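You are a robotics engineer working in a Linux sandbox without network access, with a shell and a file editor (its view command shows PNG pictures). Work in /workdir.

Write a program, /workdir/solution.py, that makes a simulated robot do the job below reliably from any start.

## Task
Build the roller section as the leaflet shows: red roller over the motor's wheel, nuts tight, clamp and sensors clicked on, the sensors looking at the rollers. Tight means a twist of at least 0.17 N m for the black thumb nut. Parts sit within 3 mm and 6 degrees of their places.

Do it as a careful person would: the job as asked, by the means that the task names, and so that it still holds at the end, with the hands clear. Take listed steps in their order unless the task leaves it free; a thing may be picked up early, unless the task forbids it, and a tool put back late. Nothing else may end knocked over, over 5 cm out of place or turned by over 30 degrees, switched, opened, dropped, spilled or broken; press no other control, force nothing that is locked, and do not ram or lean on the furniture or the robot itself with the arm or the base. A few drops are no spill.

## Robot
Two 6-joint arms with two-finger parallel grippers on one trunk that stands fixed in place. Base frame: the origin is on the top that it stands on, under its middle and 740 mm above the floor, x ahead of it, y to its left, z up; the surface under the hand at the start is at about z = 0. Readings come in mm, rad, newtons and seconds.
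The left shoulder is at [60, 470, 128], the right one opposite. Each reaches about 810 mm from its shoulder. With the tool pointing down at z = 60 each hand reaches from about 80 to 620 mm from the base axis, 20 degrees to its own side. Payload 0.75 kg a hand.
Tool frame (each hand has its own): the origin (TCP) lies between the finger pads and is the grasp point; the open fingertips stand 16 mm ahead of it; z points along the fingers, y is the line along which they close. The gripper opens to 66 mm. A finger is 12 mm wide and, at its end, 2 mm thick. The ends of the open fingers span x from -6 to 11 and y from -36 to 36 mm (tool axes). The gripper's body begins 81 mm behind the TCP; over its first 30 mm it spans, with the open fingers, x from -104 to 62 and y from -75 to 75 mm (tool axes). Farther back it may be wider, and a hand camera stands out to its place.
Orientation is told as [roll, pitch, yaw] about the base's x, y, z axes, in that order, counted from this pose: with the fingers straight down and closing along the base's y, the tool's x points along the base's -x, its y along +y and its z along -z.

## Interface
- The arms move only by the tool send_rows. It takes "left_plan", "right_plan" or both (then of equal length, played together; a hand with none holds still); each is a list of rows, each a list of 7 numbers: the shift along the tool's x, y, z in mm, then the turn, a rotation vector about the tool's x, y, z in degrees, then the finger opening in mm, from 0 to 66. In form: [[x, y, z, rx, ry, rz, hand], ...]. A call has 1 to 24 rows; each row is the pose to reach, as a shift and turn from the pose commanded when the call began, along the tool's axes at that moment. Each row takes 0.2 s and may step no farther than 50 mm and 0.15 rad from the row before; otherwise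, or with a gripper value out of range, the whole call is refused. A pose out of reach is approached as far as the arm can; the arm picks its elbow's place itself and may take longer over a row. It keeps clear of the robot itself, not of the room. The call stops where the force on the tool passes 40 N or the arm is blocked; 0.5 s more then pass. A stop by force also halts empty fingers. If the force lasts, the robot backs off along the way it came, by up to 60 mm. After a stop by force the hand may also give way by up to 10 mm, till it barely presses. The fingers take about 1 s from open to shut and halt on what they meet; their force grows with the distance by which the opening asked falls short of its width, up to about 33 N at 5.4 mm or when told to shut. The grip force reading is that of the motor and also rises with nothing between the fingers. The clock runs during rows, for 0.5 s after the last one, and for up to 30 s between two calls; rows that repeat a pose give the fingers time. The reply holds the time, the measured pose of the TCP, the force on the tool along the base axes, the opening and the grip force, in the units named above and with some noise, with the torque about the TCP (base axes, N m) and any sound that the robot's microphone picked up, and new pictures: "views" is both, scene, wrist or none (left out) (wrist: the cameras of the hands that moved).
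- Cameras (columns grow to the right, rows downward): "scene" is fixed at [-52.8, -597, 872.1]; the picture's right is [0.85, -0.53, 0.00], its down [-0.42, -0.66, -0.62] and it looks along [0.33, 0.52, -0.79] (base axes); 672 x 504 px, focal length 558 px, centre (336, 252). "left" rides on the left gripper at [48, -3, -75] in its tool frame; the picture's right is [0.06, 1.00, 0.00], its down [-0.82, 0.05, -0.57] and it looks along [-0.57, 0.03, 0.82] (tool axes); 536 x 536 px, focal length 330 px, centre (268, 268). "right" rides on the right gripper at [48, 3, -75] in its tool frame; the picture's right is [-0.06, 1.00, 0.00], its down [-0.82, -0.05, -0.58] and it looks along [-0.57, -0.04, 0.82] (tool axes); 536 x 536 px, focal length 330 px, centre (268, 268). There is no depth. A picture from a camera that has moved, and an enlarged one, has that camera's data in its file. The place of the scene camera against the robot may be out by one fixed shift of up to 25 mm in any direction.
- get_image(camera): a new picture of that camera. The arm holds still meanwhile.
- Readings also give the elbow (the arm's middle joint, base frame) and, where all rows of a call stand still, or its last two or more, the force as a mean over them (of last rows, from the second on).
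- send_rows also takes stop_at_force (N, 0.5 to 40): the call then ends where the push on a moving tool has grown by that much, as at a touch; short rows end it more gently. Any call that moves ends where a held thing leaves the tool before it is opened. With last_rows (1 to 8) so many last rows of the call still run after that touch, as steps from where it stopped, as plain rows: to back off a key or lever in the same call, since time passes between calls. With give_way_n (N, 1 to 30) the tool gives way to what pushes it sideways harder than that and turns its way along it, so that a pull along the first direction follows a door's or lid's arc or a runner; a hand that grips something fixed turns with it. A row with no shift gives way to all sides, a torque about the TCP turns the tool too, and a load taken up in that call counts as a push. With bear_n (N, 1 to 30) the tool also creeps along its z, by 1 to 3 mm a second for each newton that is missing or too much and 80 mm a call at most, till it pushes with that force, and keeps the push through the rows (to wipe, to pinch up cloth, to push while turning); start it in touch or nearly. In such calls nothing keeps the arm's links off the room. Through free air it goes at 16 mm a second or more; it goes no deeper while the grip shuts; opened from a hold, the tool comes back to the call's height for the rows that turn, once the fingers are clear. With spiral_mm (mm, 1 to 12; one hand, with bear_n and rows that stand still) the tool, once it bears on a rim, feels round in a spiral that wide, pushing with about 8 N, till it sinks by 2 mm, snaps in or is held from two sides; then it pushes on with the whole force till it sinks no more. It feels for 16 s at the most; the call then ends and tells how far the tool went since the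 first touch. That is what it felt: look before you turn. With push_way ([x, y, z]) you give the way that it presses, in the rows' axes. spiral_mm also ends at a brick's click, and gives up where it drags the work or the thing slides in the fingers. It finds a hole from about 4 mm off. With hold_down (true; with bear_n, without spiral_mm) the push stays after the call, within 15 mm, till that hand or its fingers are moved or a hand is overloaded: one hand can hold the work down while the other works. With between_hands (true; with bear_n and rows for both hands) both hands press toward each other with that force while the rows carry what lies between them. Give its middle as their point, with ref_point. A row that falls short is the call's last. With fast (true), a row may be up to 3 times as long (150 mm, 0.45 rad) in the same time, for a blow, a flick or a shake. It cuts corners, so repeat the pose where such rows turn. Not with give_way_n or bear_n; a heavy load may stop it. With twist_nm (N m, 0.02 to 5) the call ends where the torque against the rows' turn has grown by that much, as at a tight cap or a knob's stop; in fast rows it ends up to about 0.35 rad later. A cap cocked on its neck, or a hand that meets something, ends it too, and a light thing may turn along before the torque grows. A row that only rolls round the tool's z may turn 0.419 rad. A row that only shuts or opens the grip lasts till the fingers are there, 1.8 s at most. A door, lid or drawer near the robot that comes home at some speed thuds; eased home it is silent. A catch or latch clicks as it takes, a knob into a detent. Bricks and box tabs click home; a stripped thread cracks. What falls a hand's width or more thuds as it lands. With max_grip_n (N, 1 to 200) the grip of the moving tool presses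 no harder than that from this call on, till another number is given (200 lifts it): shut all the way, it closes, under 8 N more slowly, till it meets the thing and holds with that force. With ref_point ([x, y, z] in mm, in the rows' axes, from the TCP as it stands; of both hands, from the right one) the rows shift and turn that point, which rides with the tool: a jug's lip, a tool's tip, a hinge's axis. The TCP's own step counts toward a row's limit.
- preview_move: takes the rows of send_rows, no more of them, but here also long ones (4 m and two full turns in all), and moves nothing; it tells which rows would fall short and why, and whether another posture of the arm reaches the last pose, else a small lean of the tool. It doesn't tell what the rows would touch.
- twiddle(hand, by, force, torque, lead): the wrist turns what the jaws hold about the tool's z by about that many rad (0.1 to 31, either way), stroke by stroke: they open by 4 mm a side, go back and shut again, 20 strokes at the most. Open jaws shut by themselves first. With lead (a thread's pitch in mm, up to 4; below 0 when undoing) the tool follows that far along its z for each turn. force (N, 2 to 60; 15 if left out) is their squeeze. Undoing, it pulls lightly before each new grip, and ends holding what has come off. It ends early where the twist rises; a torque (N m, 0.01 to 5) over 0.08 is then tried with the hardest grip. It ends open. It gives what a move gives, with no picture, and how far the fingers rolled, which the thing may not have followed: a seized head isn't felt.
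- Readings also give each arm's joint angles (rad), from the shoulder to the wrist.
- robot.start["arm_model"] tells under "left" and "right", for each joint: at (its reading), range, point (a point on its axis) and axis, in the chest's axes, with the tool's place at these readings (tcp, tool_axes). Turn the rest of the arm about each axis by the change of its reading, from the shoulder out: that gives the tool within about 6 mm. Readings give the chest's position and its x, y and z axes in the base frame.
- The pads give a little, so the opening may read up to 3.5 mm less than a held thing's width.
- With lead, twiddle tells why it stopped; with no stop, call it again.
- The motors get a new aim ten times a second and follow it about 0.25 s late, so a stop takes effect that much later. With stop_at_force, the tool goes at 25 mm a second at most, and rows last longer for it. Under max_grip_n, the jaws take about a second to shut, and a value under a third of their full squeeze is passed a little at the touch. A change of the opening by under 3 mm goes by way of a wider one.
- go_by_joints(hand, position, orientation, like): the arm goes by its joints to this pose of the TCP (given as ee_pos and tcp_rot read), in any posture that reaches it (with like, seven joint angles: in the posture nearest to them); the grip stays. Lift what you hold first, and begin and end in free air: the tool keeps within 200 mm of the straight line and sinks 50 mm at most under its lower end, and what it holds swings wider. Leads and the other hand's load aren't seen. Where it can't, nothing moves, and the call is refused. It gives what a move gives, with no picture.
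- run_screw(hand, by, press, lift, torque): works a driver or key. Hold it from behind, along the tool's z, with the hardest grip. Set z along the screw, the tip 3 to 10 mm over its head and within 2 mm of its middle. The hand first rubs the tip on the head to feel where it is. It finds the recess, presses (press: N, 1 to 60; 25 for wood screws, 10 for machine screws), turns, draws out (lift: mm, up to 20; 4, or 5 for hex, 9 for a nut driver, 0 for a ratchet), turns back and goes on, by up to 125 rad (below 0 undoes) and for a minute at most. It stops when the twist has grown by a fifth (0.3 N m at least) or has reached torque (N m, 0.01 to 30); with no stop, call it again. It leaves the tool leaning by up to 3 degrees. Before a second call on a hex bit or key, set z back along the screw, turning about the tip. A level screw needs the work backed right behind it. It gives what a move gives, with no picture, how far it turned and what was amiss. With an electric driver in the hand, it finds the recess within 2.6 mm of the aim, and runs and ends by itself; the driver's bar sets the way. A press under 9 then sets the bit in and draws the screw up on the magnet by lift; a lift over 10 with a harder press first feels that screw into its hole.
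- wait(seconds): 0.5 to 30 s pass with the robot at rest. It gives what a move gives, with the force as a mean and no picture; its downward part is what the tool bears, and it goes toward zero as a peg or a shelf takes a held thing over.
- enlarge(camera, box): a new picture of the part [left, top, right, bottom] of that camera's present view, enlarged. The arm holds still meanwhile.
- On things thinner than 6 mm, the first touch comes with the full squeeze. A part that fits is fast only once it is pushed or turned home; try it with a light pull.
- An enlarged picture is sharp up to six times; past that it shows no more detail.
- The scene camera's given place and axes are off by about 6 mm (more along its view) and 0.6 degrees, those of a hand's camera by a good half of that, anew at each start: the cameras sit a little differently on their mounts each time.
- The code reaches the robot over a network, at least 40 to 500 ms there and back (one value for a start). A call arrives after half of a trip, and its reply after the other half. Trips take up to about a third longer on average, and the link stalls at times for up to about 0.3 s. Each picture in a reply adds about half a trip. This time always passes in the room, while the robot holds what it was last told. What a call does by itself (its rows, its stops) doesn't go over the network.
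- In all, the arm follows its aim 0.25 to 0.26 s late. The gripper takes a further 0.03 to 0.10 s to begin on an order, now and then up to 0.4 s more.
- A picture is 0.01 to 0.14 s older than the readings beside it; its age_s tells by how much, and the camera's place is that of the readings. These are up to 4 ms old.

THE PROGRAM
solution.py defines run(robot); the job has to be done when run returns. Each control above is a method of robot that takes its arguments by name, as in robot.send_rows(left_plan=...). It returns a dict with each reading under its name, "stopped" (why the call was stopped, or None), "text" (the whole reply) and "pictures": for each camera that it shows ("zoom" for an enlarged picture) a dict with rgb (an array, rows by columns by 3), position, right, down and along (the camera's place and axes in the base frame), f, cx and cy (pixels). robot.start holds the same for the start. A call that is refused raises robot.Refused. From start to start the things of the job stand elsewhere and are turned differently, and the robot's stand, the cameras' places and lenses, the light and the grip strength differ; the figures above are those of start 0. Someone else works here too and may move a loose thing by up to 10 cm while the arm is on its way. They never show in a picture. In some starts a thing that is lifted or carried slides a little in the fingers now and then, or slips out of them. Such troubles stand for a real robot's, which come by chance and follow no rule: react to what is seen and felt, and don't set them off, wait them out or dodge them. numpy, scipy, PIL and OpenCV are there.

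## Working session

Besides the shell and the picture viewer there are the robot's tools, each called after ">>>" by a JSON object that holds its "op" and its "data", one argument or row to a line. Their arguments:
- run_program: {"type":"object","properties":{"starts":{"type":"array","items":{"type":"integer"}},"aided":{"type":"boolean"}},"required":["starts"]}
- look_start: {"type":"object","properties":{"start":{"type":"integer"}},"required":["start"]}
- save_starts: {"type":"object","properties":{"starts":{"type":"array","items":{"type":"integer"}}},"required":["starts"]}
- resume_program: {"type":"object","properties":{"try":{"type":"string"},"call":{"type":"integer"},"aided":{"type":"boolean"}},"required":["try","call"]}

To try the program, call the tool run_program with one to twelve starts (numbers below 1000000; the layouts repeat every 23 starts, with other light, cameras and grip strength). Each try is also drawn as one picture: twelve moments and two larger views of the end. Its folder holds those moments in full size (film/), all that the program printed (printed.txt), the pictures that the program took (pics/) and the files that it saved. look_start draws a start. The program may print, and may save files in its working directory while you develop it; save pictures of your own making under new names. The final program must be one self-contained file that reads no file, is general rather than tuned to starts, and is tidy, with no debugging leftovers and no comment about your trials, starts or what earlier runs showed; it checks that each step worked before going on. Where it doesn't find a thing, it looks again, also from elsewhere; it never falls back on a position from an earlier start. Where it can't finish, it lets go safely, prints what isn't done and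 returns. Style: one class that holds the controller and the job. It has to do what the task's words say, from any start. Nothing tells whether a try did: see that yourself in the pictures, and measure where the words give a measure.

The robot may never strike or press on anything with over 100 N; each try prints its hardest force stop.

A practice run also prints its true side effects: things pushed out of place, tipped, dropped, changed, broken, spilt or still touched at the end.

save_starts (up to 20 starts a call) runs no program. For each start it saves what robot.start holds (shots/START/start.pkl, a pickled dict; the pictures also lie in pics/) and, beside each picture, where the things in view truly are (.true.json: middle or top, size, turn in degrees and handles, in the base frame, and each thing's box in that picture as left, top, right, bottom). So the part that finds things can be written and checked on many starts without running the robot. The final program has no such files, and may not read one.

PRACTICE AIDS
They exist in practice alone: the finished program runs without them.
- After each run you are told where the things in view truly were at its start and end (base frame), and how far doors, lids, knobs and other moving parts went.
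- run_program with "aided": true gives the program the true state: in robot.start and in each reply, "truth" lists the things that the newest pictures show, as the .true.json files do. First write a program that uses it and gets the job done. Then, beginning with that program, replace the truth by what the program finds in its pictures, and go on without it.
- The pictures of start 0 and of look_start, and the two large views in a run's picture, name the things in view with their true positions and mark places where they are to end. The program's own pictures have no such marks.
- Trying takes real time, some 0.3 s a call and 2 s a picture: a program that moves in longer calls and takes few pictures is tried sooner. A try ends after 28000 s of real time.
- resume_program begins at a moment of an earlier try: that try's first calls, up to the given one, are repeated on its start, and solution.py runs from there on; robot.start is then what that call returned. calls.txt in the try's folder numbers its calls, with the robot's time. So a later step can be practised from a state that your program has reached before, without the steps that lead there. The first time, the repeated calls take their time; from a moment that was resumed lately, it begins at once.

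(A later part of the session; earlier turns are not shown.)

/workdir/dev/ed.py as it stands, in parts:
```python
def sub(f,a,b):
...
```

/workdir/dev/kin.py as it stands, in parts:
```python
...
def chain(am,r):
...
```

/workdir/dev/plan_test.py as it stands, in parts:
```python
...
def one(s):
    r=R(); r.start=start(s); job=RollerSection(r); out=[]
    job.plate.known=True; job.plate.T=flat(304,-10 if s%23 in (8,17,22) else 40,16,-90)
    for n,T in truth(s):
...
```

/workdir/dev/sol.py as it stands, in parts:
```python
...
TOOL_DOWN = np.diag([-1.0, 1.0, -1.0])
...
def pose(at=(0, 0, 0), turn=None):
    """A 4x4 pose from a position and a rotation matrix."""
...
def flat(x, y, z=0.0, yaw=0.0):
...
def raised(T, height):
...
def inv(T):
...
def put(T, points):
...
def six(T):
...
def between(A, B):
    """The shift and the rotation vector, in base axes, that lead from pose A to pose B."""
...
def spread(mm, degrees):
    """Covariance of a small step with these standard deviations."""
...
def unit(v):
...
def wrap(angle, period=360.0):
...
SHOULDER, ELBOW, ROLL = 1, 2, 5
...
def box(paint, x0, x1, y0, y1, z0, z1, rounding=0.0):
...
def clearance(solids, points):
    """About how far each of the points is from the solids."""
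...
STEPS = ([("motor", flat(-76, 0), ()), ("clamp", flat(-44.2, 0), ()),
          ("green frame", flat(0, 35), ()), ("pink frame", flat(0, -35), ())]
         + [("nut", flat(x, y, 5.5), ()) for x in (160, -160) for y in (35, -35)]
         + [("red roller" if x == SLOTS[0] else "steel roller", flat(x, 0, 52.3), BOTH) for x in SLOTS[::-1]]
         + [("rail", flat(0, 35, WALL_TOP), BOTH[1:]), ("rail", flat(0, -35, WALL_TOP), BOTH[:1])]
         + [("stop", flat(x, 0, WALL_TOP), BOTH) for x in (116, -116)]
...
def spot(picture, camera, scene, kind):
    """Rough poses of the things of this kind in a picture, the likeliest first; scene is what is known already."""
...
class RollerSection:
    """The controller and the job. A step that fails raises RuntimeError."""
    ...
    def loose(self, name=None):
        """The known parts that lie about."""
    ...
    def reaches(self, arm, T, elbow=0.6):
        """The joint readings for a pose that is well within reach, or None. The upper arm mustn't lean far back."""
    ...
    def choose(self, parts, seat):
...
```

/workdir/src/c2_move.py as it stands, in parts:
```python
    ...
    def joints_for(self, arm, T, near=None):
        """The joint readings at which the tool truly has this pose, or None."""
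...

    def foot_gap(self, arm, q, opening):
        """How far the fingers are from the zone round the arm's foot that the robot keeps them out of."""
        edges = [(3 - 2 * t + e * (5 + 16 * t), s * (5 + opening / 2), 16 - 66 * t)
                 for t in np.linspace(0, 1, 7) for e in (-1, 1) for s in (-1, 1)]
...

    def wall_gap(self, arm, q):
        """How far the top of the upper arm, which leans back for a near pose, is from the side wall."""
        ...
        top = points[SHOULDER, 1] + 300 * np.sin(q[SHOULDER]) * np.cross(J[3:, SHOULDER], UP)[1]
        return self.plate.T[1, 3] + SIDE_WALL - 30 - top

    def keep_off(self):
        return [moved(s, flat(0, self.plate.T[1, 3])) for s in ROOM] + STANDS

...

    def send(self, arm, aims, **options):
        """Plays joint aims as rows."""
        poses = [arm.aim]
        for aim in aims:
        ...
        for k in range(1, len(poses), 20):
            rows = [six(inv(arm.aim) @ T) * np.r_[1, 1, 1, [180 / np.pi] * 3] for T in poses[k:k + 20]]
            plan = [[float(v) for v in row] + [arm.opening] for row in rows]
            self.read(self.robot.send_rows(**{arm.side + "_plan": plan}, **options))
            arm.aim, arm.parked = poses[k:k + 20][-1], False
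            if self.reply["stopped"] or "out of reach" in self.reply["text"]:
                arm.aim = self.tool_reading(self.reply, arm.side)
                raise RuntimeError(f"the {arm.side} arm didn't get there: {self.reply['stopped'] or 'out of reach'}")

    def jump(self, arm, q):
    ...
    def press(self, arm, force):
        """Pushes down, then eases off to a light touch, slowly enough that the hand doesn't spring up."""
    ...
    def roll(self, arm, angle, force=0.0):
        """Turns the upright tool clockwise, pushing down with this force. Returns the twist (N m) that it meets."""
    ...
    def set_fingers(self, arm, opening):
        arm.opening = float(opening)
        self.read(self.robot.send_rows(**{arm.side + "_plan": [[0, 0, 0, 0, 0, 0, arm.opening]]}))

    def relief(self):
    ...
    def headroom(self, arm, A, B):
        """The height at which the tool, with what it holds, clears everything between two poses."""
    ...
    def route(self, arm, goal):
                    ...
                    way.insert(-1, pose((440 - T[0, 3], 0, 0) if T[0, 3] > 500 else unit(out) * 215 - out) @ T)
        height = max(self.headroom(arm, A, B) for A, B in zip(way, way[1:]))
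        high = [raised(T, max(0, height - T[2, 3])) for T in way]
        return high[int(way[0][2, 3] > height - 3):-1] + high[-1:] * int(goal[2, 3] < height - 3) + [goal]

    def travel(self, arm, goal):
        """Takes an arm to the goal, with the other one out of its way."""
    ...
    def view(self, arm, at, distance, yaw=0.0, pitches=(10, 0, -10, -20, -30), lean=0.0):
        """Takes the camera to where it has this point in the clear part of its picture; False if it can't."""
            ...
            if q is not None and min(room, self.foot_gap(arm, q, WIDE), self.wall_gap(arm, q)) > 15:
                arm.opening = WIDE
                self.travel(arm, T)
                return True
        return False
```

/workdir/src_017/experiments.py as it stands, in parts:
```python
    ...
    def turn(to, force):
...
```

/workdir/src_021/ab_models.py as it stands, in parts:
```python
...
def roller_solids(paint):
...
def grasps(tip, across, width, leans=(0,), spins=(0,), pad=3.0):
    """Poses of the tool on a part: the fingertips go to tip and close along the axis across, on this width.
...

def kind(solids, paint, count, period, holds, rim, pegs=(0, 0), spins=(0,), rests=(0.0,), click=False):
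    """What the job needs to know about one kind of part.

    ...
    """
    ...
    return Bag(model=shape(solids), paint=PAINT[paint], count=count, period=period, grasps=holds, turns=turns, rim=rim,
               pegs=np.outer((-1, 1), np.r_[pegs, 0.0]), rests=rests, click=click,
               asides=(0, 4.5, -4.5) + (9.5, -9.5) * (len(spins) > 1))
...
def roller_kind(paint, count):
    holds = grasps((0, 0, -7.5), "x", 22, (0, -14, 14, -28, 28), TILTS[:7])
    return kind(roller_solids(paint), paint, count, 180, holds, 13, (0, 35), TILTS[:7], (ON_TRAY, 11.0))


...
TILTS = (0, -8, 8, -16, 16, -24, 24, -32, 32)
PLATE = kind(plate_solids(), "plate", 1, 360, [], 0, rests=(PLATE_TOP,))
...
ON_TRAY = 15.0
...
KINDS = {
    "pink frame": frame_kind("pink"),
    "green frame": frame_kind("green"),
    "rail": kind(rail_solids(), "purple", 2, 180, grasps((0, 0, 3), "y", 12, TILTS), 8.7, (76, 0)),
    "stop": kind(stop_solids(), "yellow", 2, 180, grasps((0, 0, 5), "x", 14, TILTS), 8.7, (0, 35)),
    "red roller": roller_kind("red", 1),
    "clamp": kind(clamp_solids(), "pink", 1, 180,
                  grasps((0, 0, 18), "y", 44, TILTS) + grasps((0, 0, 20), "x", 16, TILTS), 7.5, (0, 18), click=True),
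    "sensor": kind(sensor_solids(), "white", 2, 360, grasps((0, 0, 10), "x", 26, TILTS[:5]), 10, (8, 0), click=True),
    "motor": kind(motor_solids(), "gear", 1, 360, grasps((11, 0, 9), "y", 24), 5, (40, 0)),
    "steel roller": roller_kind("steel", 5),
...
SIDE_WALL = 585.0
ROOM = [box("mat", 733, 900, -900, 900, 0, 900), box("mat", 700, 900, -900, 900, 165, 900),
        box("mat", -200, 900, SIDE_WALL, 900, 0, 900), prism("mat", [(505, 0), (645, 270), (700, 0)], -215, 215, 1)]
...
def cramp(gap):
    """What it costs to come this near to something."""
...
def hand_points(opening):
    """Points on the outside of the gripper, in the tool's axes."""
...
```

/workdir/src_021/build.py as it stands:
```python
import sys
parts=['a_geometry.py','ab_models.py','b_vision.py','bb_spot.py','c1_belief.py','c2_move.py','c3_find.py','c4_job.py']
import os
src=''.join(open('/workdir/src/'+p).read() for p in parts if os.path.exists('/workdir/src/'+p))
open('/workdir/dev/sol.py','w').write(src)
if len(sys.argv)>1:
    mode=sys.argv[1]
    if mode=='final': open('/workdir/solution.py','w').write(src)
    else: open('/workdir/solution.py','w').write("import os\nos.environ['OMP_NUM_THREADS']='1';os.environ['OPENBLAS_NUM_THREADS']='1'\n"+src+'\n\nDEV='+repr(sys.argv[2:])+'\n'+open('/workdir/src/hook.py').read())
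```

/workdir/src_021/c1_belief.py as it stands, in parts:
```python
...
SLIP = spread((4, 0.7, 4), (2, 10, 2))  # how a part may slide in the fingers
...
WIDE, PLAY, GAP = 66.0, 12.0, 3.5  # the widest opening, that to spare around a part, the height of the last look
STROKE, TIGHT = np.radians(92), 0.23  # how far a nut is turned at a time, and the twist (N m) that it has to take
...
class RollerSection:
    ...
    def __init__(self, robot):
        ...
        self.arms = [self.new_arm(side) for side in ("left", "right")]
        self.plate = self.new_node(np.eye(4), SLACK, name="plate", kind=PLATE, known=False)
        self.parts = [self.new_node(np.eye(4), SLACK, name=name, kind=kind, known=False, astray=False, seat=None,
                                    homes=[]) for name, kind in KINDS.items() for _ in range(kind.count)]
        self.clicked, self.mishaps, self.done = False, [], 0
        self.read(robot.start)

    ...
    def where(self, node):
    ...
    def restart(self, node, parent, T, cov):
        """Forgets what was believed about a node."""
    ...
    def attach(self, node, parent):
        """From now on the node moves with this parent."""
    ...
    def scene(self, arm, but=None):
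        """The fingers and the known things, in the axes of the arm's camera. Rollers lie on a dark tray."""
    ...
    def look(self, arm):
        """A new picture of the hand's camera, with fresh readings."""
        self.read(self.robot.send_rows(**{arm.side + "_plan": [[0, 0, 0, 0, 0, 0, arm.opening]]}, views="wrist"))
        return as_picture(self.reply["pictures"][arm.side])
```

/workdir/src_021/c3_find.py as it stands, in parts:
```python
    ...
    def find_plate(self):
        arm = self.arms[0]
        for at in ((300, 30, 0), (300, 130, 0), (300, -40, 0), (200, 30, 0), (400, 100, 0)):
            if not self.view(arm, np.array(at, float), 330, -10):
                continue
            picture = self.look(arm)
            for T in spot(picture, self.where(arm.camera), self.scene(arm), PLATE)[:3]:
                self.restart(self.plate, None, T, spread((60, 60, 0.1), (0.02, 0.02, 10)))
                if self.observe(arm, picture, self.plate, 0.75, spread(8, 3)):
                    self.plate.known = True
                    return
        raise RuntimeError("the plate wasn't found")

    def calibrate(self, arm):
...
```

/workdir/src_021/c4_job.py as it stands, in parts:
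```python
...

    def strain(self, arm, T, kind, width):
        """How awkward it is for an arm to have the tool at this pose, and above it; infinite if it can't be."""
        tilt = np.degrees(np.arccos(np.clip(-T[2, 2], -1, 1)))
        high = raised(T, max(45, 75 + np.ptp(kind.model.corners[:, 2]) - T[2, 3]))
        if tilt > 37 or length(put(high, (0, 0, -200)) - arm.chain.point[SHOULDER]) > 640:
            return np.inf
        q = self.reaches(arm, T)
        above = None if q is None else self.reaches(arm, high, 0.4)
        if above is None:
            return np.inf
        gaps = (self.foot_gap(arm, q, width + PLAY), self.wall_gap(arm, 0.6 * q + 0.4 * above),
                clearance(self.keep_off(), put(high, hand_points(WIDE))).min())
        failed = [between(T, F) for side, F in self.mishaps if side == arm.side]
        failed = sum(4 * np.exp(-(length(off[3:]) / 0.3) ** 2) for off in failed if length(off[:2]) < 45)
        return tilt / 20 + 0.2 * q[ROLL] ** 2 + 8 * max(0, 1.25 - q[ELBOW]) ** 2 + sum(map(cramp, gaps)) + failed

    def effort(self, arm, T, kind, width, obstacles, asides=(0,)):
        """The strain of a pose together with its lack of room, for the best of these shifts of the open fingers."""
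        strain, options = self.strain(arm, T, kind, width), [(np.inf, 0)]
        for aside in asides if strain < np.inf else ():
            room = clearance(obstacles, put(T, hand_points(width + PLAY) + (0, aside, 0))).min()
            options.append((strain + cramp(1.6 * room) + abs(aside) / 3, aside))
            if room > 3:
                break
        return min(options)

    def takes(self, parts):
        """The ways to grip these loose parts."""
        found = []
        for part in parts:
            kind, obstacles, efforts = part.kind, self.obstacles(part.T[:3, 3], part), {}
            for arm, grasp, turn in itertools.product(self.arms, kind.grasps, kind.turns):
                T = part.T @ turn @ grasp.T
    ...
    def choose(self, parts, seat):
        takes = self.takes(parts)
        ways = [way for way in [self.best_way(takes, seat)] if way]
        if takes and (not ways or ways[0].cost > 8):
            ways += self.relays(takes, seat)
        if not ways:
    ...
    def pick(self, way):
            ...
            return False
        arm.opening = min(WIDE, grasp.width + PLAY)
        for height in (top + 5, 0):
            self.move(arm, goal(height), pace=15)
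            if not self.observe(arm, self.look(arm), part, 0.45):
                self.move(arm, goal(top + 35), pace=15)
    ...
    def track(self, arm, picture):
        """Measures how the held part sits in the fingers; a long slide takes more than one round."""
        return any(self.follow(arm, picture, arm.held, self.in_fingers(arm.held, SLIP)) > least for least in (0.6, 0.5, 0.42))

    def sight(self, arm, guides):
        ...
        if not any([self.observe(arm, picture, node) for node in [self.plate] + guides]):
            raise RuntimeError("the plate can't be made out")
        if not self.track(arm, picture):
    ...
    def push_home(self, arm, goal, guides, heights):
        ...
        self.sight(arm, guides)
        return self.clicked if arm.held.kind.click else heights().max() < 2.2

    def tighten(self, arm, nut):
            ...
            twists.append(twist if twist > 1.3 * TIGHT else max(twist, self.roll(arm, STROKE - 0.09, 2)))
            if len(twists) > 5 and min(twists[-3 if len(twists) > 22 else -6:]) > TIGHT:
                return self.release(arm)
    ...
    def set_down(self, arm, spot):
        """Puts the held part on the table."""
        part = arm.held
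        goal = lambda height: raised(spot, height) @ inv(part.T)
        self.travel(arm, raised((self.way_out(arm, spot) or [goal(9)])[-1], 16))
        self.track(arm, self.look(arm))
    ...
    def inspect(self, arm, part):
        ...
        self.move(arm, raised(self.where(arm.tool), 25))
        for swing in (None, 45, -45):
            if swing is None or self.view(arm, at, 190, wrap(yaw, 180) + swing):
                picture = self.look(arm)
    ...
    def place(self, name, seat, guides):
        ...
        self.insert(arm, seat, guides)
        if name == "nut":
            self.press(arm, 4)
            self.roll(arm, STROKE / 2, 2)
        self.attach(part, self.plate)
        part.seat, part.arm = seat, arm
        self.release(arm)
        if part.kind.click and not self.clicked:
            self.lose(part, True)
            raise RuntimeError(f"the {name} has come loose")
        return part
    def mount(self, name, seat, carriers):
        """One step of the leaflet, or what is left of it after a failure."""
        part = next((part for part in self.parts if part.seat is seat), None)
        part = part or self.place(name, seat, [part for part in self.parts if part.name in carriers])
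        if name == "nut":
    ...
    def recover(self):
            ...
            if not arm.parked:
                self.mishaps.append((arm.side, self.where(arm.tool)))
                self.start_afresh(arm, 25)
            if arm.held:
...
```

View /tmp/a.png

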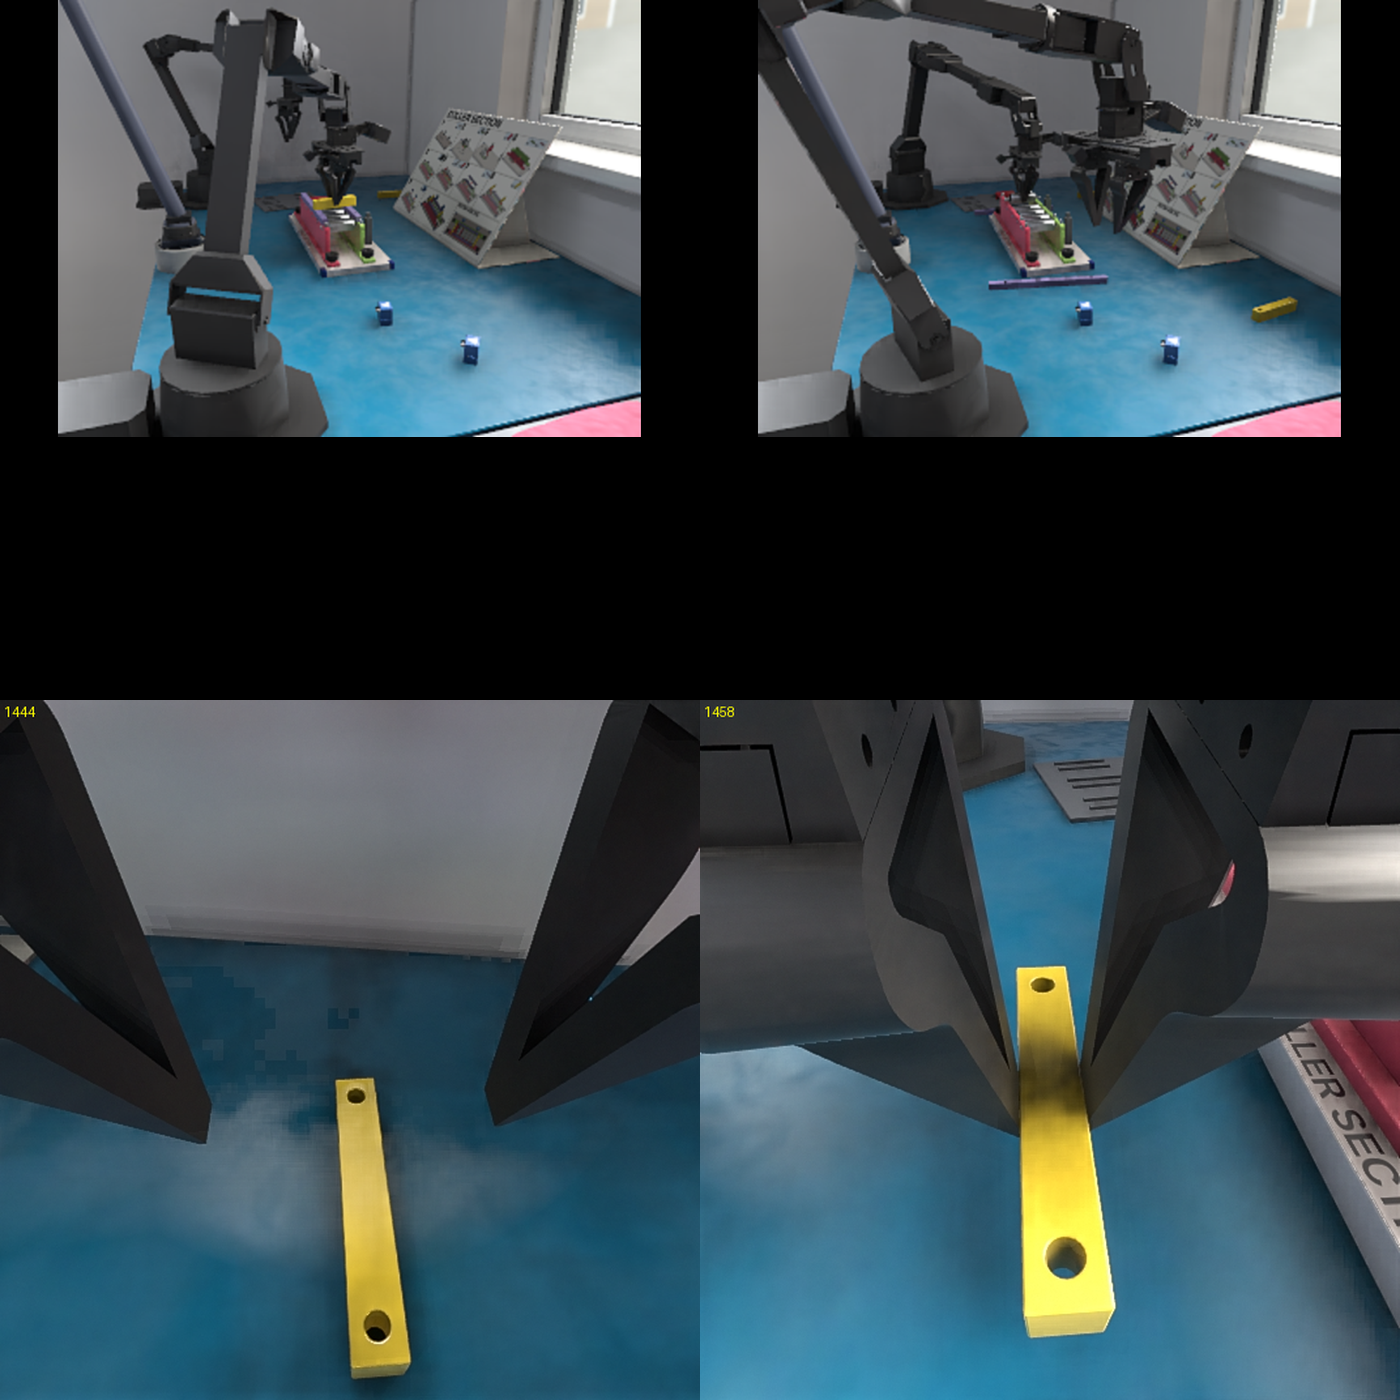

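```bash
cd /workdir/dev; cat > /tmp/e2.py <<'EOF'
from ed import sub
# common send path
sub('c1_belief.py','''        self.read(self.robot.send_rows(**{arm.side + "_plan": [[0, 0, 0, 0, 0, 0, arm.opening]]}, views="wrist"))
''','''        self.play(arm, [arm.aim], views="wrist")
''')
sub('c2_move.py','''    def send(self, arm, aims, **options):
        """Plays joint aims as rows."""
''','''    def play(self, arm, poses, **options):
        """Sends commanded poses as the rows of one call."""
        rows = [six(inv(arm.aim) @ T) * np.r_[1, 1, 1, [180 / np.pi] * 3] for T in poses]
        plan = [row.round(6).tolist() + [float(arm.opening)] for row in rows]
        self.read(self.robot.send_rows(**{arm.side + "_plan": plan}, **options))
        arm.aim, arm.parked = poses[-1], False
        if self.reply["stopped"] or "out of reach" in self.reply["text"]:
            arm.aim = self.tool_reading(self.reply, arm.side)
            raise RuntimeError(f"the {arm.side} arm didn't get there: {self.reply['stopped'] or 'out of reach'}")

    def send(self, arm, aims, **options):
        """Plays joint aims, in rows that are short enough."""
''')
sub('c2_move.py','''            rows = [six(inv(arm.aim) @ T) * np.r_[1, 1, 1, [180 / np.pi] * 3] for T in poses[k:k + 20]]
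            plan = [[float(v) for v in row] + [arm.opening] for row in rows]
            self.read(self.robot.send_rows(**{arm.side + "_plan": plan}, **options))
            arm.aim, arm.parked = poses[k:k + 20][-1], False
            if self.reply["stopped"] or "out of reach" in self.reply["text"]:
                arm.aim = self.tool_reading(self.reply, arm.side)
                raise RuntimeError(f"the {arm.side} arm didn't get there: {self.reply['stopped'] or 'out of reach'}")
''','''            self.play(arm, poses[k:k + 20], **options)
''')
sub('c2_move.py','''        arm.opening = float(opening)
        self.read(self.robot.send_rows(**{arm.side + "_plan": [[0, 0, 0, 0, 0, 0, arm.opening]]}))
''','''        arm.opening = opening
        self.play(arm, [arm.aim])
''')
# foot gap with aside
sub('c2_move.py','''    def foot_gap(self, arm, q, opening):''','''    def foot_gap(self, arm, q, opening, aside=0.0):''')
sub('c2_move.py','''s * (5 + opening / 2), 16 - 66 * t)''','''aside + s * (5 + opening / 2), 16 - 66 * t)''')
# route: a height for each leg
sub('c2_move.py','''        height = max(self.headroom(arm, A, B) for A, B in zip(way, way[1:]))
        high = [raised(T, max(0, height - T[2, 3])) for T in way]
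        return high[int(way[0][2, 3] > height - 3):-1] + high[-1:] * int(goal[2, 3] < height - 3) + [goal]
''','''        needs = [self.headroom(arm, A, B) for A, B in zip(way, way[1:])]
        lifts = [max(0, max(needs[max(0, k - 1):k + 1]) - T[2, 3]) for k, T in enumerate(way)]
        high = [raised(T, lift) for T, lift in zip(way, lifts)]
        return high[int(lifts[0] < 3):len(high) - int(lifts[-1] < 3)] + [goal]
''')
sub('ab_models.py','''box("mat", 700, 900, -900, 900, 165, 900)''','''box("mat", 660, 900, -900, 900, 250, 900)''')
# the room stays where it was when the plate was first found
sub('c2_move.py','''        return self.plate.T[1, 3] + SIDE_WALL - 30 - top''','''        return self.middle + SIDE_WALL - 30 - top''')
sub('c2_move.py','''flat(0, self.plate.T[1, 3])''','''flat(0, self.middle)''')
sub('c1_belief.py','''name="plate", kind=PLATE, known=False)''','''name="plate", kind=PLATE, known=False, astray=False)''')
sub('c1_belief.py','''        self.clicked, self.mishaps, self.done = False, [], 0
''','''        self.clicked, self.mishaps, self.done, self.middle = False, [], 0, 0.0
''')
sub('c3_find.py','''        arm = self.arms[0]
        for at in ((300, 30, 0), (300, 130, 0), (300, -40, 0), (200, 30, 0), (400, 100, 0)):
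            if not self.view(arm, np.array(at, float), 330, -10):
                continue
            picture = self.look(arm)
            for T in spot(picture, self.where(arm.camera), self.scene(arm), PLATE)[:3]:
                self.restart(self.plate, None, T, spread((60, 60, 0.1), (0.02, 0.02, 10)))
                if self.observe(arm, picture, self.plate, 0.75, spread(8, 3)):
                    self.plate.known = True
                    return
        raise RuntimeError("the plate wasn't found")
''','''        """Finds the plate, at first or after it has been lost from sight."""
        arm, plate, last = self.arms[0], self.plate, self.plate.T
        near = [flat(x, y) @ last for x, y in ((0, 0), (20, 0), (-20, 0), (0, 20), (0, -20)) if plate.known]
        for at in ((300, 30, 0), (300, 130, 0), (300, -40, 0), (200, 30, 0), (400, 100, 0)):
            if not self.view(arm, np.array(at, float), 330, -10):
                continue
            picture = self.look(arm)
            for T in near + spot(picture, self.where(arm.camera), self.scene(arm)[:1], PLATE)[:3]:
                self.restart(plate, None, T, spread((60, 60, 0.1), (0.02, 0.02, 10)))
                if self.observe(arm, picture, plate, 0.75, spread(8, 3)):
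                    self.middle = self.middle if plate.known else plate.T[1, 3]
                    plate.known, plate.astray = True, False
                    return
            plate.T = last
        raise RuntimeError("the plate wasn't found")
''')
sub('c4_job.py','''            raise RuntimeError("the plate can't be made out")''','''            self.plate.astray = True
            raise RuntimeError("the plate can't be made out")''')
sub('c4_job.py','''        part = next((part for part in self.parts if part.seat is seat), None)
''','''        if self.plate.astray:
            self.find_plate()
        part = next((part for part in self.parts if part.seat is seat), None)
''')
# planner
sub('c4_job.py','''    def strain(self, arm, T, kind, width):
        """How awkward it is for an arm to have the tool at this pose, and above it; infinite if it can't be."""
''','''    def strain(self, arm, T, kind):
        """How awkward it is for an arm to have the tool at this pose and above it, and its joint readings there."""
''')
sub('c4_job.py','''> 640:
            return np.inf
''','''> 640:
            return np.inf, None
''')
sub('c4_job.py','''        if above is None:
            return np.inf
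        gaps = (self.foot_gap(arm, q, width + PLAY), self.wall_gap(arm, 0.6 * q + 0.4 * above),
                clearance(self.keep_off(), put(high, hand_points(WIDE))).min())
''','''        if above is None or kind is KINDS["nut"] and abs(q[ROLL]) > arm.chain.limits[ROLL, 1] - 0.6 * STROKE:
            return np.inf, None
        gaps = self.wall_gap(arm, 0.6 * q + 0.4 * above), clearance(self.keep_off(), put(high, hand_points(WIDE))).min()
''')
sub('c4_job.py''','''sum(map(cramp, gaps)) + failed
''','''sum(map(cramp, gaps)) + failed, q
''')
sub('c4_job.py','''        strain, options = self.strain(arm, T, kind, width), [(np.inf, 0)]
''','''        (strain, q), options = self.strain(arm, T, kind), [(np.inf, 0)]
''')
sub('c4_job.py','''            options.append((strain + cramp(1.6 * room) + abs(aside) / 3, aside))
            if room > 3:
''','''            foot = self.foot_gap(arm, q, width + PLAY, aside)
            options.append((strain + cramp(1.6 * room) + cramp(foot) + abs(aside) / 3, aside))
            if min(room, foot) > 3:
''')
sub('c4_job.py','''    def takes(self, parts):
        """The ways to grip these loose parts."""
''','''    def takes(self, parts, spare=False):
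        """The ways to grip these loose parts, with their usual grasps or with their spare ones."""
''')
sub('c4_job.py','''itertools.product(self.arms, kind.grasps, kind.turns)''','''itertools.product(self.arms, kind.spares if spare else kind.grasps, kind.turns)''')
sub('c4_job.py','''        takes = self.takes(parts)
''','''        takes = self.takes(parts)
        if all(take.cost > 3.5 for take in takes):
            takes += self.takes(parts, spare=True)
''')
sub('ab_models.py','''def kind(solids, paint, count, period, holds, rim, pegs=(0, 0), spins=(0,), rests=(0.0,), click=False):''',
'''def kind(solids, paint, count, period, holds, rim, pegs=(0, 0), spins=(0,), rests=(0.0,), spares=(), click=False):''')
sub('ab_models.py','''rests=rests, click=click,''','''rests=rests, spares=spares, click=click,''')
sub('ab_models.py','''    holds = grasps((0, 0, -7.5), "x", 22, (0, -14, 14, -28, 28), TILTS[:7])
    return kind(roller_solids(paint), paint, count, 180, holds, 13, (0, 35), TILTS[:7], (ON_TRAY, 11.0))
''','''    holds = [grasps((0, y, -7.5), "x", 22, (0, -14, 14, -28, 28), TILTS[:7]) for y in (0, 15)]
    return kind(roller_solids(paint), paint, count, 180, holds[0], 13, (0, 35), TILTS[:7], (ON_TRAY, 11.0), holds[1])
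''')
sub('ab_models.py','''grasps((0, 0, 20), "x", 16, TILTS), 7.5, (0, 18), click=True),''','''grasps((0, 0, 20), "x", 16, TILTS), 7.5, (0, 18),
                  spares=grasps((0, 16, 18), "x", 16, TILTS), click=True),''')
sub('ab_models.py','''grasps((11, 0, 9), "y", 24), 5, (40, 0)),''','''grasps((11, 0, 9), "y", 24), 5, (40, 0),
                  spares=[grasp for grasp in grasps((13, 0, 9), "y", 24, TILTS) if grasp.T[0, 2] < -0.1]),''')
# pick
sub('c4_job.py','''        arm.opening = WIDE
        self.travel(arm, goal(top + 35))
''','''        narrow = min(WIDE, grasp.width + PLAY)
        arm.opening = WIDE if self.foot_gap(arm, way.q, WIDE, way.aside) > 10 else narrow
        self.travel(arm, goal(top + 35))
''')
sub('c4_job.py','''        arm.opening = min(WIDE, grasp.width + PLAY)
        for height''','''        arm.opening = narrow
        for height''')
sub('c4_job.py','''self.foot_gap(arm, way.q, WIDE, way.aside)''','''self.foot_gap(arm, self.joints_for(arm, goal(0)), WIDE)''')
sub('c4_job.py','''part, 0.45):''','''part, 0.35):''')
sub('c4_job.py','''        return any(self.follow(arm, picture, arm.held, self.in_fingers(arm.held, SLIP)) > least for least in (0.6, 0.5, 0.42))''',
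'''        slip = self.in_fingers(arm.held, SLIP)
        return any(self.follow(arm, picture, arm.held, slip) > least for least in (0.6, 0.5, 0.38))''')
# motor
sub('c4_job.py','''heights().max() < 2.2
''','''heights().max() < min(2.2, 0.3 * arm.held.kind.rim)
''')
sub('c4_job.py','''        for swing in (None, 45, -45):
            if swing is None or self.view(arm, at, 190, wrap(yaw, 180) + swing):''','''        for swing in (90, 60, 120) if part.name == "motor" else (None, 45, -45):
            if swing is None or self.view(arm, at, 190, wrap(yaw + swing, 180)):''')
# nut
sub('c4_job.py','''            if len(twists) > 5 and''','''            if twists[-1] > TIGHT:
                self.roll(arm, 0)
            if len(twists) > 5 and''')
sub('c4_job.py','''        if name == "nut":
            self.press(arm, 4)
            self.roll(arm, STROKE / 2, 2)
        self.attach(part, self.plate)
        part.seat, part.arm = seat, arm
''','''        self.attach(part, self.plate)
        part.seat, part.arm, arm.held = seat, arm, None
        if name == "nut":
            self.press(arm, 4)
            self.roll(arm, STROKE / 2, 2)
''')
sub('c4_job.py','''            part = arm.held
            if part and not (self.grips(arm) and part.parent is arm.tool):''','''            part = arm.held
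            slipped = part and part.parent is arm.tool and (not self.grips(arm) or self.has_slid(arm))
            if part and not (self.grips(arm) and part.parent is arm.tool):''')
sub('c4_job.py','''                self.mishaps.append((arm.side, self.where(arm.tool)))
''','''                self.mishaps += [] if slipped else [(arm.side, self.where(arm.tool))]
''')
EOF
PYTHONPATH=/workdir/dev python /tmp/e2.py && cd /workdir/src && python build.py && cd /workdir/dev && sed -i 's/job.plate.known=True; /job.plate.known=True; job.middle=-10 if s%23 in (8,17,22) else 40; /' plan_test.py && time python plan_test.py $(seq 0 22) > /tmp/plan_new.txt 2>&1; grep -c . /tmp/plan_new.txt; awk '/!!!/ || /Error/ || /not in/' /tmp/plan_new.txt; python - <<'EOF'
import re
for l in open('/tmp/plan_new.txt'):
    m=re.search(r'cost ([\d.]+)',l)
    if m and float(m[1])>5: print(l.strip())
EOF
```

```text
460
0 nut not in truth
0 nut not in truth
0 sensor not in truth
0 sensor not in truth
1 nut not in truth
1 nut not in truth
1 sensor not in truth
1 sensor not in truth
2 clamp not in truth
2 nut not in truth
2 stop not in truth
2 sensor not in truth
3 clamp not in truth
3 nut not in truth
3 sensor not in truth
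3 sensor not in truth
4 nut not in truth
4 nut not in truth
4 sensor not in truth
4 sensor not in truth
5 clamp not in truth
5 nut not in truth
5 sensor not in truth
5 sensor not in truth
6 nut not in truth
6 nut not in truth
6 sensor not in truth
6 sensor not in truth
7 nut not in truth
7 nut not in truth
7 sensor not in truth
7 sensor not in truth
8 nut not in truth
8 nut not in truth
8 sensor not in truth
8 sensor not in truth
9 nut not in truth
9 nut not in truth
9 sensor not in truth
9 sensor not in truth
10 nut not in truth
10 red roller not in truth
10 sensor not in truth
10 sensor not in truth
11 nut not in truth
11 nut not in truth
11 sensor not in truth
11 sensor not in truth
12 nut not in truth
12 nut not in truth
12 sensor not in truth
12 sensor not in truth
13 nut not in truth
13 steel roller not in truth
13 sensor not in truth
13 sensor not in truth
14 nut not in truth
14 nut not in truth
14 sensor not in truth
14 sensor not in truth
15 nut not in truth
15 nut not in truth
15 sensor not in truth
15 sensor not in truth
16 nut not in truth
16 nut not in truth
16 sensor not in truth
16 sensor not in truth
17 nut not in truth
17 nut not in truth
17 sensor not in truth
17 sensor not in truth
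18 nut not in truth
18 nut not in truth
18 sensor not in truth
18 sensor not in truth
19 nut not in truth
19 nut not in truth
19 sensor not in truth
19 sensor not in truth
20 nut not in truth
20 nut not in truth
20 sensor not in truth
20 sensor not in truth
21 nut not in truth
21 steel roller not in truth
21 sensor not in truth
21 sensor not in truth
22 nut not in truth
22 nut not in truth
22 sensor not in truth
22 sensor not in truth
0 motor r cost 6.1 w 24 at [ 172. -265.] tilt 0 aside 0 foot 73 wall 1105 q [-0.16  2.5  -0.82] place tilt 0 RELAY [165.   0.] -90 1.6s
1 motor r cost 6.0 w 24 at [ 144. -252.] tilt 0 aside 0 foot 79 wall 1110 q [-0.16  2.5   0.12] place tilt 0 RELAY [165.   0.] -90 1.8s
1 stop r cost 6.0 w 14 at [ 614. -299.] tilt 32 aside 0 foot 403 wall 1012 q [0.57 1.54 0.33] place tilt 32  0.4s
1 stop l cost 5.8 w 14 at [616. 410.] tilt 0 aside 0 foot 416 wall 150 q [ 0.87  0.89 -0.03] place tilt 0  0.2s
2 motor r cost 6.0 w 24 at [ 124. -185.] tilt 0 aside 0 foot 139 wall 1062 q [0.01 2.3  0.01] place tilt 0 RELAY [165.   0.] -90 1.6s
2 nut r cost 5.3 w 24 at [ 424. -223.] tilt 0 aside 0 foot 286 wall 994 q [ 0.44  1.66 -0.57] place tilt 0 RELAY [165.   0.] -90 0.9s
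3 motor r cost 6.1 w 24 at [ 149. -187.] tilt 0 aside 0 foot 135 wall 1057 q [ 0.03  2.28 -0.63] place tilt 0 RELAY [165.   0.] -90 1.8s
3 nut r cost 5.2 w 24 at [ 392. -243.] tilt 0 aside 0 foot 253 wall 1010 q [ 0.33  1.83 -0.2 ] place tilt 0 RELAY [165.   0.] -90 0.8s
4 motor r cost 6.1 w 24 at [ 148. -234.] tilt 0 aside 0 foot 90 wall 1093 q [-0.1   2.44 -0.67] place tilt 0 RELAY [165.   0.] -90 1.4s
5 motor r cost 6.0 w 24 at [ 133. -203.] tilt 0 aside 0 foot 117 wall 1074 q [-0.03  2.35 -0.35] place tilt 0 RELAY [165.   0.] -90 1.4s
5 nut r cost 5.1 w 24 at [ 389. -333.] tilt 0 aside 0 foot 208 wall 1041 q [0.21 2.03 0.17] place tilt 0 RELAY [165.   0.] -90 0.7s
6 motor r cost 6.0 w 24 at [ 171. -299.] tilt 0 aside 0 foot 45 wall 1129 q [-0.26  2.6  -0.36] place tilt 0 RELAY [165.   0.] -90 1.5s
7 motor r cost 6.1 w 24 at [ 206. -302.] tilt 0 aside 0 foot 62 wall 1107 q [-0.19  2.53 -0.65] place tilt 0 RELAY [165.   0.] -90 1.7s
8 motor r cost 6.1 w 24 at [ 132. -275.] tilt 0 aside 0 foot 48 wall 1080 q [-0.24  2.58 -0.84] place tilt 0 RELAY [165.   0.] -90 1.9s
8 clamp r cost 9.0 w 16 at [ 197. -447.] tilt 16 aside 0 foot 4 wall 1019 q [-0.26  2.59  0.21] place tilt 16 RELAY [165.   0.] -59 10.1s
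8 stop r cost 6.8 w 14 at [ 625. -335.] tilt 32 aside 0 foot 405 wall 973 q [0.58 1.54 0.26] place tilt 32  0.4s
9 motor r cost 6.0 w 24 at [ 161. -247.] tilt 0 aside 0 foot 85 wall 1099 q [-0.12  2.46 -0.47] place tilt 0 RELAY [165.   0.] -90 1.7s
9 clamp r cost 6.4 w 16 at [ 206. -433.] tilt 8 aside 0 foot 14 wall 1084 q [-0.34  2.63  0.25] place tilt 8 RELAY [165.   0.] -29 9.2s
10 motor r cost 6.0 w 24 at [ 137. -221.] tilt 0 aside 0 foot 106 wall 1088 q [-0.08  2.41 -0.07] place tilt 0 RELAY [165.   0.] -90 1.4s
10 clamp r cost 6.2 w 44 at [ 130. -357.] tilt 16 aside 0 foot 5 wall 1133 q [-0.27  2.6  -0.04] place tilt 16  0.5s
10 nut r cost 5.1 w 24 at [ 365. -269.] tilt 0 aside 0 foot 218 wall 1027 q [ 0.23  1.99 -0.13] place tilt 0 RELAY [165.   0.] -90 0.7s
10 steel roller l cost 5.4 w 22 at [198. 438.] tilt 14 aside 0 foot 4 wall 118 q [-0.25  2.62  0.27] place tilt 21  0.6s
11 motor r cost 6.2 w 24 at [ 235. -285.] tilt 0 aside 0 foot 96 wall 1084 q [-0.09  2.42 -1.06] place tilt 0 RELAY [165.   0.] -90 1.2s
12 motor r cost 6.2 w 24 at [ 123. -280.] tilt 0 aside 0 foot 40 wall 1138 q [-0.26  2.6  -0.91] place tilt 0 RELAY [165.   0.] -90 1.9s
13 motor r cost 6.0 w 24 at [ 115. -186.] tilt 0 aside 0 foot 129 wall 1064 q [ 0.    2.31 -0.45] place tilt 0 RELAY [165.   0.] -90 1.6s
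13 clamp r cost 6.7 w 16 at [ 189. -391.] tilt 8 aside 0 foot 11 wall 1110 q [-0.35  2.63  0.38] place tilt 8 RELAY [165.   0.] -29 9.0s
13 nut r cost 5.1 w 24 at [ 257. -263.] tilt 0 aside 0 foot 141 wall 1061 q [ 0.02  2.29 -0.01] place tilt 0 RELAY [165.   0.] -90 0.6s
14 motor r cost 6.0 w 24 at [ 183. -274.] tilt 0 aside 0 foot 76 wall 1108 q [-0.17  2.51 -0.13] place tilt 0 RELAY [165.   0.] -90 1.3s
14 clamp r cost 6.2 w 44 at [ 208. -411.] tilt 16 aside 0 foot 6 wall 1108 q [-0.25  2.58 -0.58] place tilt 16  0.8s
15 motor r cost 6.2 w 24 at [ 192. -278.] tilt 0 aside 0 foot 75 wall 1105 q [-0.16  2.5  -0.31] place tilt 0 RELAY [165.   0.] -90 1.3s
15 stop r cost 5.6 w 14 at [ 614. -296.] tilt 16 aside 0 foot 414 wall 1004 q [ 0.7   1.24 -2.93] place tilt 16  0.6s
15 stop l cost 5.4 w 14 at [616. 447.] tilt 0 aside 0 foot 414 wall 134 q [0.86 0.91 0.02] place tilt 0  0.3s
16 motor r cost 6.0 w 24 at [ 213. -311.] tilt 0 aside 0 foot 65 wall 1109 q [-0.21  2.55 -0.12] place tilt 0 RELAY [165.   0.] -90 1.3s
17 motor r cost 6.0 w 24 at [ 161. -238.] tilt 0 aside 0 foot 94 wall 1042 q [-0.1   2.44 -0.39] place tilt 0 RELAY [165.   0.] -90 2.1s
17 clamp r cost 6.8 w 16 at [ 174. -387.] tilt 8 aside 0 foot 11 wall 1058 q [-0.34  2.64  0.51] place tilt 8 RELAY [165.   0.] -59 10.4s
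17 steel roller l cost 6.7 w 22 at [179. 382.] tilt 14 aside 0 foot 2 wall 45 q [-0.28  2.66  0.65] place tilt 21  2.3s
18 motor r cost 6.2 w 24 at [ 258. -272.] tilt 0 aside 0 foot 121 wall 1068 q [-0.01  2.33 -1.05] place tilt 0 RELAY [165.   0.] -90 1.3s
18 stop l cost 5.5 w 14 at [621. 444.] tilt 16 aside 0 foot 394 wall 142 q [ 0.65  1.33 -2.65] place tilt 16  0.4s
19 motor r cost 6.2 w 24 at [ 193. -273.] tilt 0 aside 0 foot 78 wall 1099 q [-0.14  2.48 -0.97] place tilt 0 RELAY [165.   0.] -90 1.9s
20 motor r cost 6.3 w 24 at [ 211. -281.] tilt 0 aside 0 foot 86 wall 1092 q [-0.12  2.46 -1.19] place tilt 0 RELAY [165.   0.] -90 1.9s
21 motor r cost 6.0 w 24 at [ 163. -208.] tilt 0 aside 0 foot 120 wall 1070 q [-0.02  2.34 -0.49] place tilt 0 RELAY [165.   0.] -90 1.5s
21 nut r cost 5.1 w 24 at [ 394. -288.] tilt 0 aside 0 foot 234 wall 1026 q [0.27 1.93 0.08] place tilt 0 RELAY [165.   0.] -90 0.6s
22 motor r cost 6.0 w 24 at [ 210. -343.] tilt 0 aside 0 foot 40 wall 1068 q [-0.28  2.62 -0.31] place tilt 0 RELAY [165.   0.] -90 1.7s
22 steel roller l cost 6.8 w 22 at [177. 389.] tilt 14 aside 0 foot 11 wall 52 q [-0.23  2.6   0.44] place tilt 16  1.1s
22 stop l cost 5.3 w 14 at [606. 333.] tilt 0 aside 0 foot 420 wall 132 q [0.89 0.85 0.02] place tilt 0  0.2s
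real	3m9.754s
user	6m8.940s
sys	0m0.429s
```

```bash
cd /workdir/dev; cat > t82.py <<'EOF'
from tools import *
def load(run,k):
    job=RollerSection.__new__(RollerSection); vars(job).update(pickle.load(open(f'/workdir/runs/{run}/state_{k}.pkl','rb')))
    for p in job.parts: p.kind=KINDS[p.name]
    job.plate.kind=PLATE; job.plate.astray=False; job.middle=job.plate.T[1,3]
    return job
def tell(job,w):
    T=w.part.T@w.turn@w.grasp.T; q=job.reaches(w.arm,T)
    print(w.part.name,w.arm.side[0],'cost %.1f'%w.cost,w.part.T[:2,3].round(),'grip',w.grasp.T[:3,3].round(),'rot',np.degrees(between(pose(turn=TOOL_DOWN),T)[3:]).round(),'aside',w.aside,'foot %.0f'%job.foot_gap(w.arm,q,w.grasp.width+PLAY,w.aside),'wall %.0f'%job.wall_gap(w.arm,q),'RELAY'*(w.spot is not None))
if __name__=='__main__':
  for run in ('021_start63','021_start68'):
    job=load(run,12); name,seat,car=STEPS[12]; p=job.loose(name)[0]; T0=p.T
    for d in (0,5,10,15,20):
        p.T=pose(unit((job.arms[0].foot-T0[:3,3])*(1,1,0))*d)@T0; t=time.time()
        try: tell(job,job.choose([p],job.plate.T@seat))
        except RuntimeError as e: print(d,e)
EOF
python t82.py
```

```text
steel roller l cost 6.8 [176. 383.] grip [-2.  7.  8.] rot [-3. 14. 25.] aside 0 foot 2 wall 45 
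steel roller l cost 8.4 [172. 386.] grip [ 1. 22.  8.] rot [-3. 14. 25.] aside 0 foot 6 wall 52 
steel roller l cost 10.3 [168. 389.] grip [ 1. 22.  8.] rot [-3. 14. 25.] aside -4.5 foot 5 wall 51 
steel roller l cost 12.3 [164. 392.] grip [ 1. 22.  8.] rot [-3. 14. 25.] aside -9.5 foot 4 wall 51 
steel roller l cost 15.4 [160. 395.] grip [ 1. 22.  8.] rot [-3. 14. 25.] aside -9.5 foot -1 wall 50 
steel roller l cost 7.5 [177. 391.] grip [ 1. 22.  8.] rot [-1. 14. 11.] aside 0 foot 10 wall 54 
steel roller l cost 8.5 [173. 393.] grip [ 1. 22.  8.] rot [-1. 14. 11.] aside 0 foot 5 wall 53 
steel roller l cost 10.5 [169. 396.] grip [ 1. 22.  8.] rot [-1. 14. 11.] aside 0 foot 0 wall 52 
steel roller l cost 13.0 [165. 399.] grip [ 1. 22.  8.] rot [-1. 14. 11.] aside -9.5 foot 2 wall 51 
steel roller l cost 17.0 [161. 402.] grip [-2. 25.  7.] rot [-3. 28. 11.] aside -9.5 foot -3 wall 71 
```

```bash
cd /workdir/dev; cat t61.py; python t61.py 2>&1 | cut -c1-220 | tail -30; awk 'length > 120 {print FILENAME": "FNR": "length}' /workdir/src/{a_geometry,ab_models,b_vision,bb_spot,c1_belief,c2_move,c3_find,c4_job}.py; python -m pyflakes sol.py 2>&1 | head
```

```text
from tools import *
import re
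for d in sorted(glob.glob('/workdir/runs/0[12]*')):
    if len(sys.argv)>1 and not d.split('/')[-1].startswith(sys.argv[1]): continue
    try: L=pickle.load(open(d+'/log.pkl','rb'))
    except Exception as e: continue
    C=L.get('calls',[]); t=open(d+'/dev.txt').read()
    for i,(n,name,k,rep) in enumerate(C):
        if 'left the tool' in str(rep.get('stopped')) or 'thud' in str(rep.get('heard')):
            side='left' if 'left_plan' in k else 'right'
            before=t.split('#%d send_rows'%n)[0]; what=re.findall(r'pick \w+ ([a-z ]+) cost[^\n]*at (\[[^\]]*\])',before)
            print(d.split('/')[-1],n,what[-1:] ,'from',C[i-1][3][side+'_ee_pos'],'at',rep[side+'_ee_pos'],rep.get('heard'),str(rep['stopped'])[:18])
011_start1 110 [] from [110.5, -189.8, 24.8] at [124.4, -125.7, 64.2] None stopped in row 9 (
020_start26 98 [('motor', '[165.09   1.24   0.  ]')] from [166.4, -7.9, 27.1] at [254.2, 64.8, 69.4] None stopped in row 10 
020_start32 748 [('motor', '[164.16  -2.51   0.94]')] from [157.0, -16.8, 33.0] at [223.4, 44.9, 78.3] None stopped in row 10 
020_start32 1959 [('steel roller', '[221.89 456.7   15.55]')] from [245.2, 440.9, 35.3] at [255.9, 434.3, 121.5] None stopped in row 8 (
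020_start39 946 [('steel roller', '[301.96 376.07  15.47]')] from [308.6, 375.8, 25.7] at [311.6, 298.3, 124.4] thud stopped in row 11 
020_start39 1054 [('steel roller', '[198.13 419.21  15.05]')] from [237.9, 426.3, 33.6] at [244.8, 426.4, 123.7] None stopped in row 8 (
021_start67 576 [('pink frame', '[484.62 230.98   0.  ]')] from [481.4, 233.9, 56.2] at [474.5, 231.2, 158.6] None stopped in row 8 (
/workdir/src/ab_models.py: 36: 123
/workdir/src/bb_spot.py: 68: 121
/workdir/src/c1_belief.py: 146: 122
/workdir/src/c1_belief.py: 157: 122
/workdir/src/c2_move.py: 202: 122
/workdir/src/c3_find.py: 63: 125
/workdir/src/c3_find.py: 86: 121
/workdir/src/c4_job.py: 5: 121
/workdir/src/c4_job.py: 229: 123
python3.13: No module named pyflakes
```

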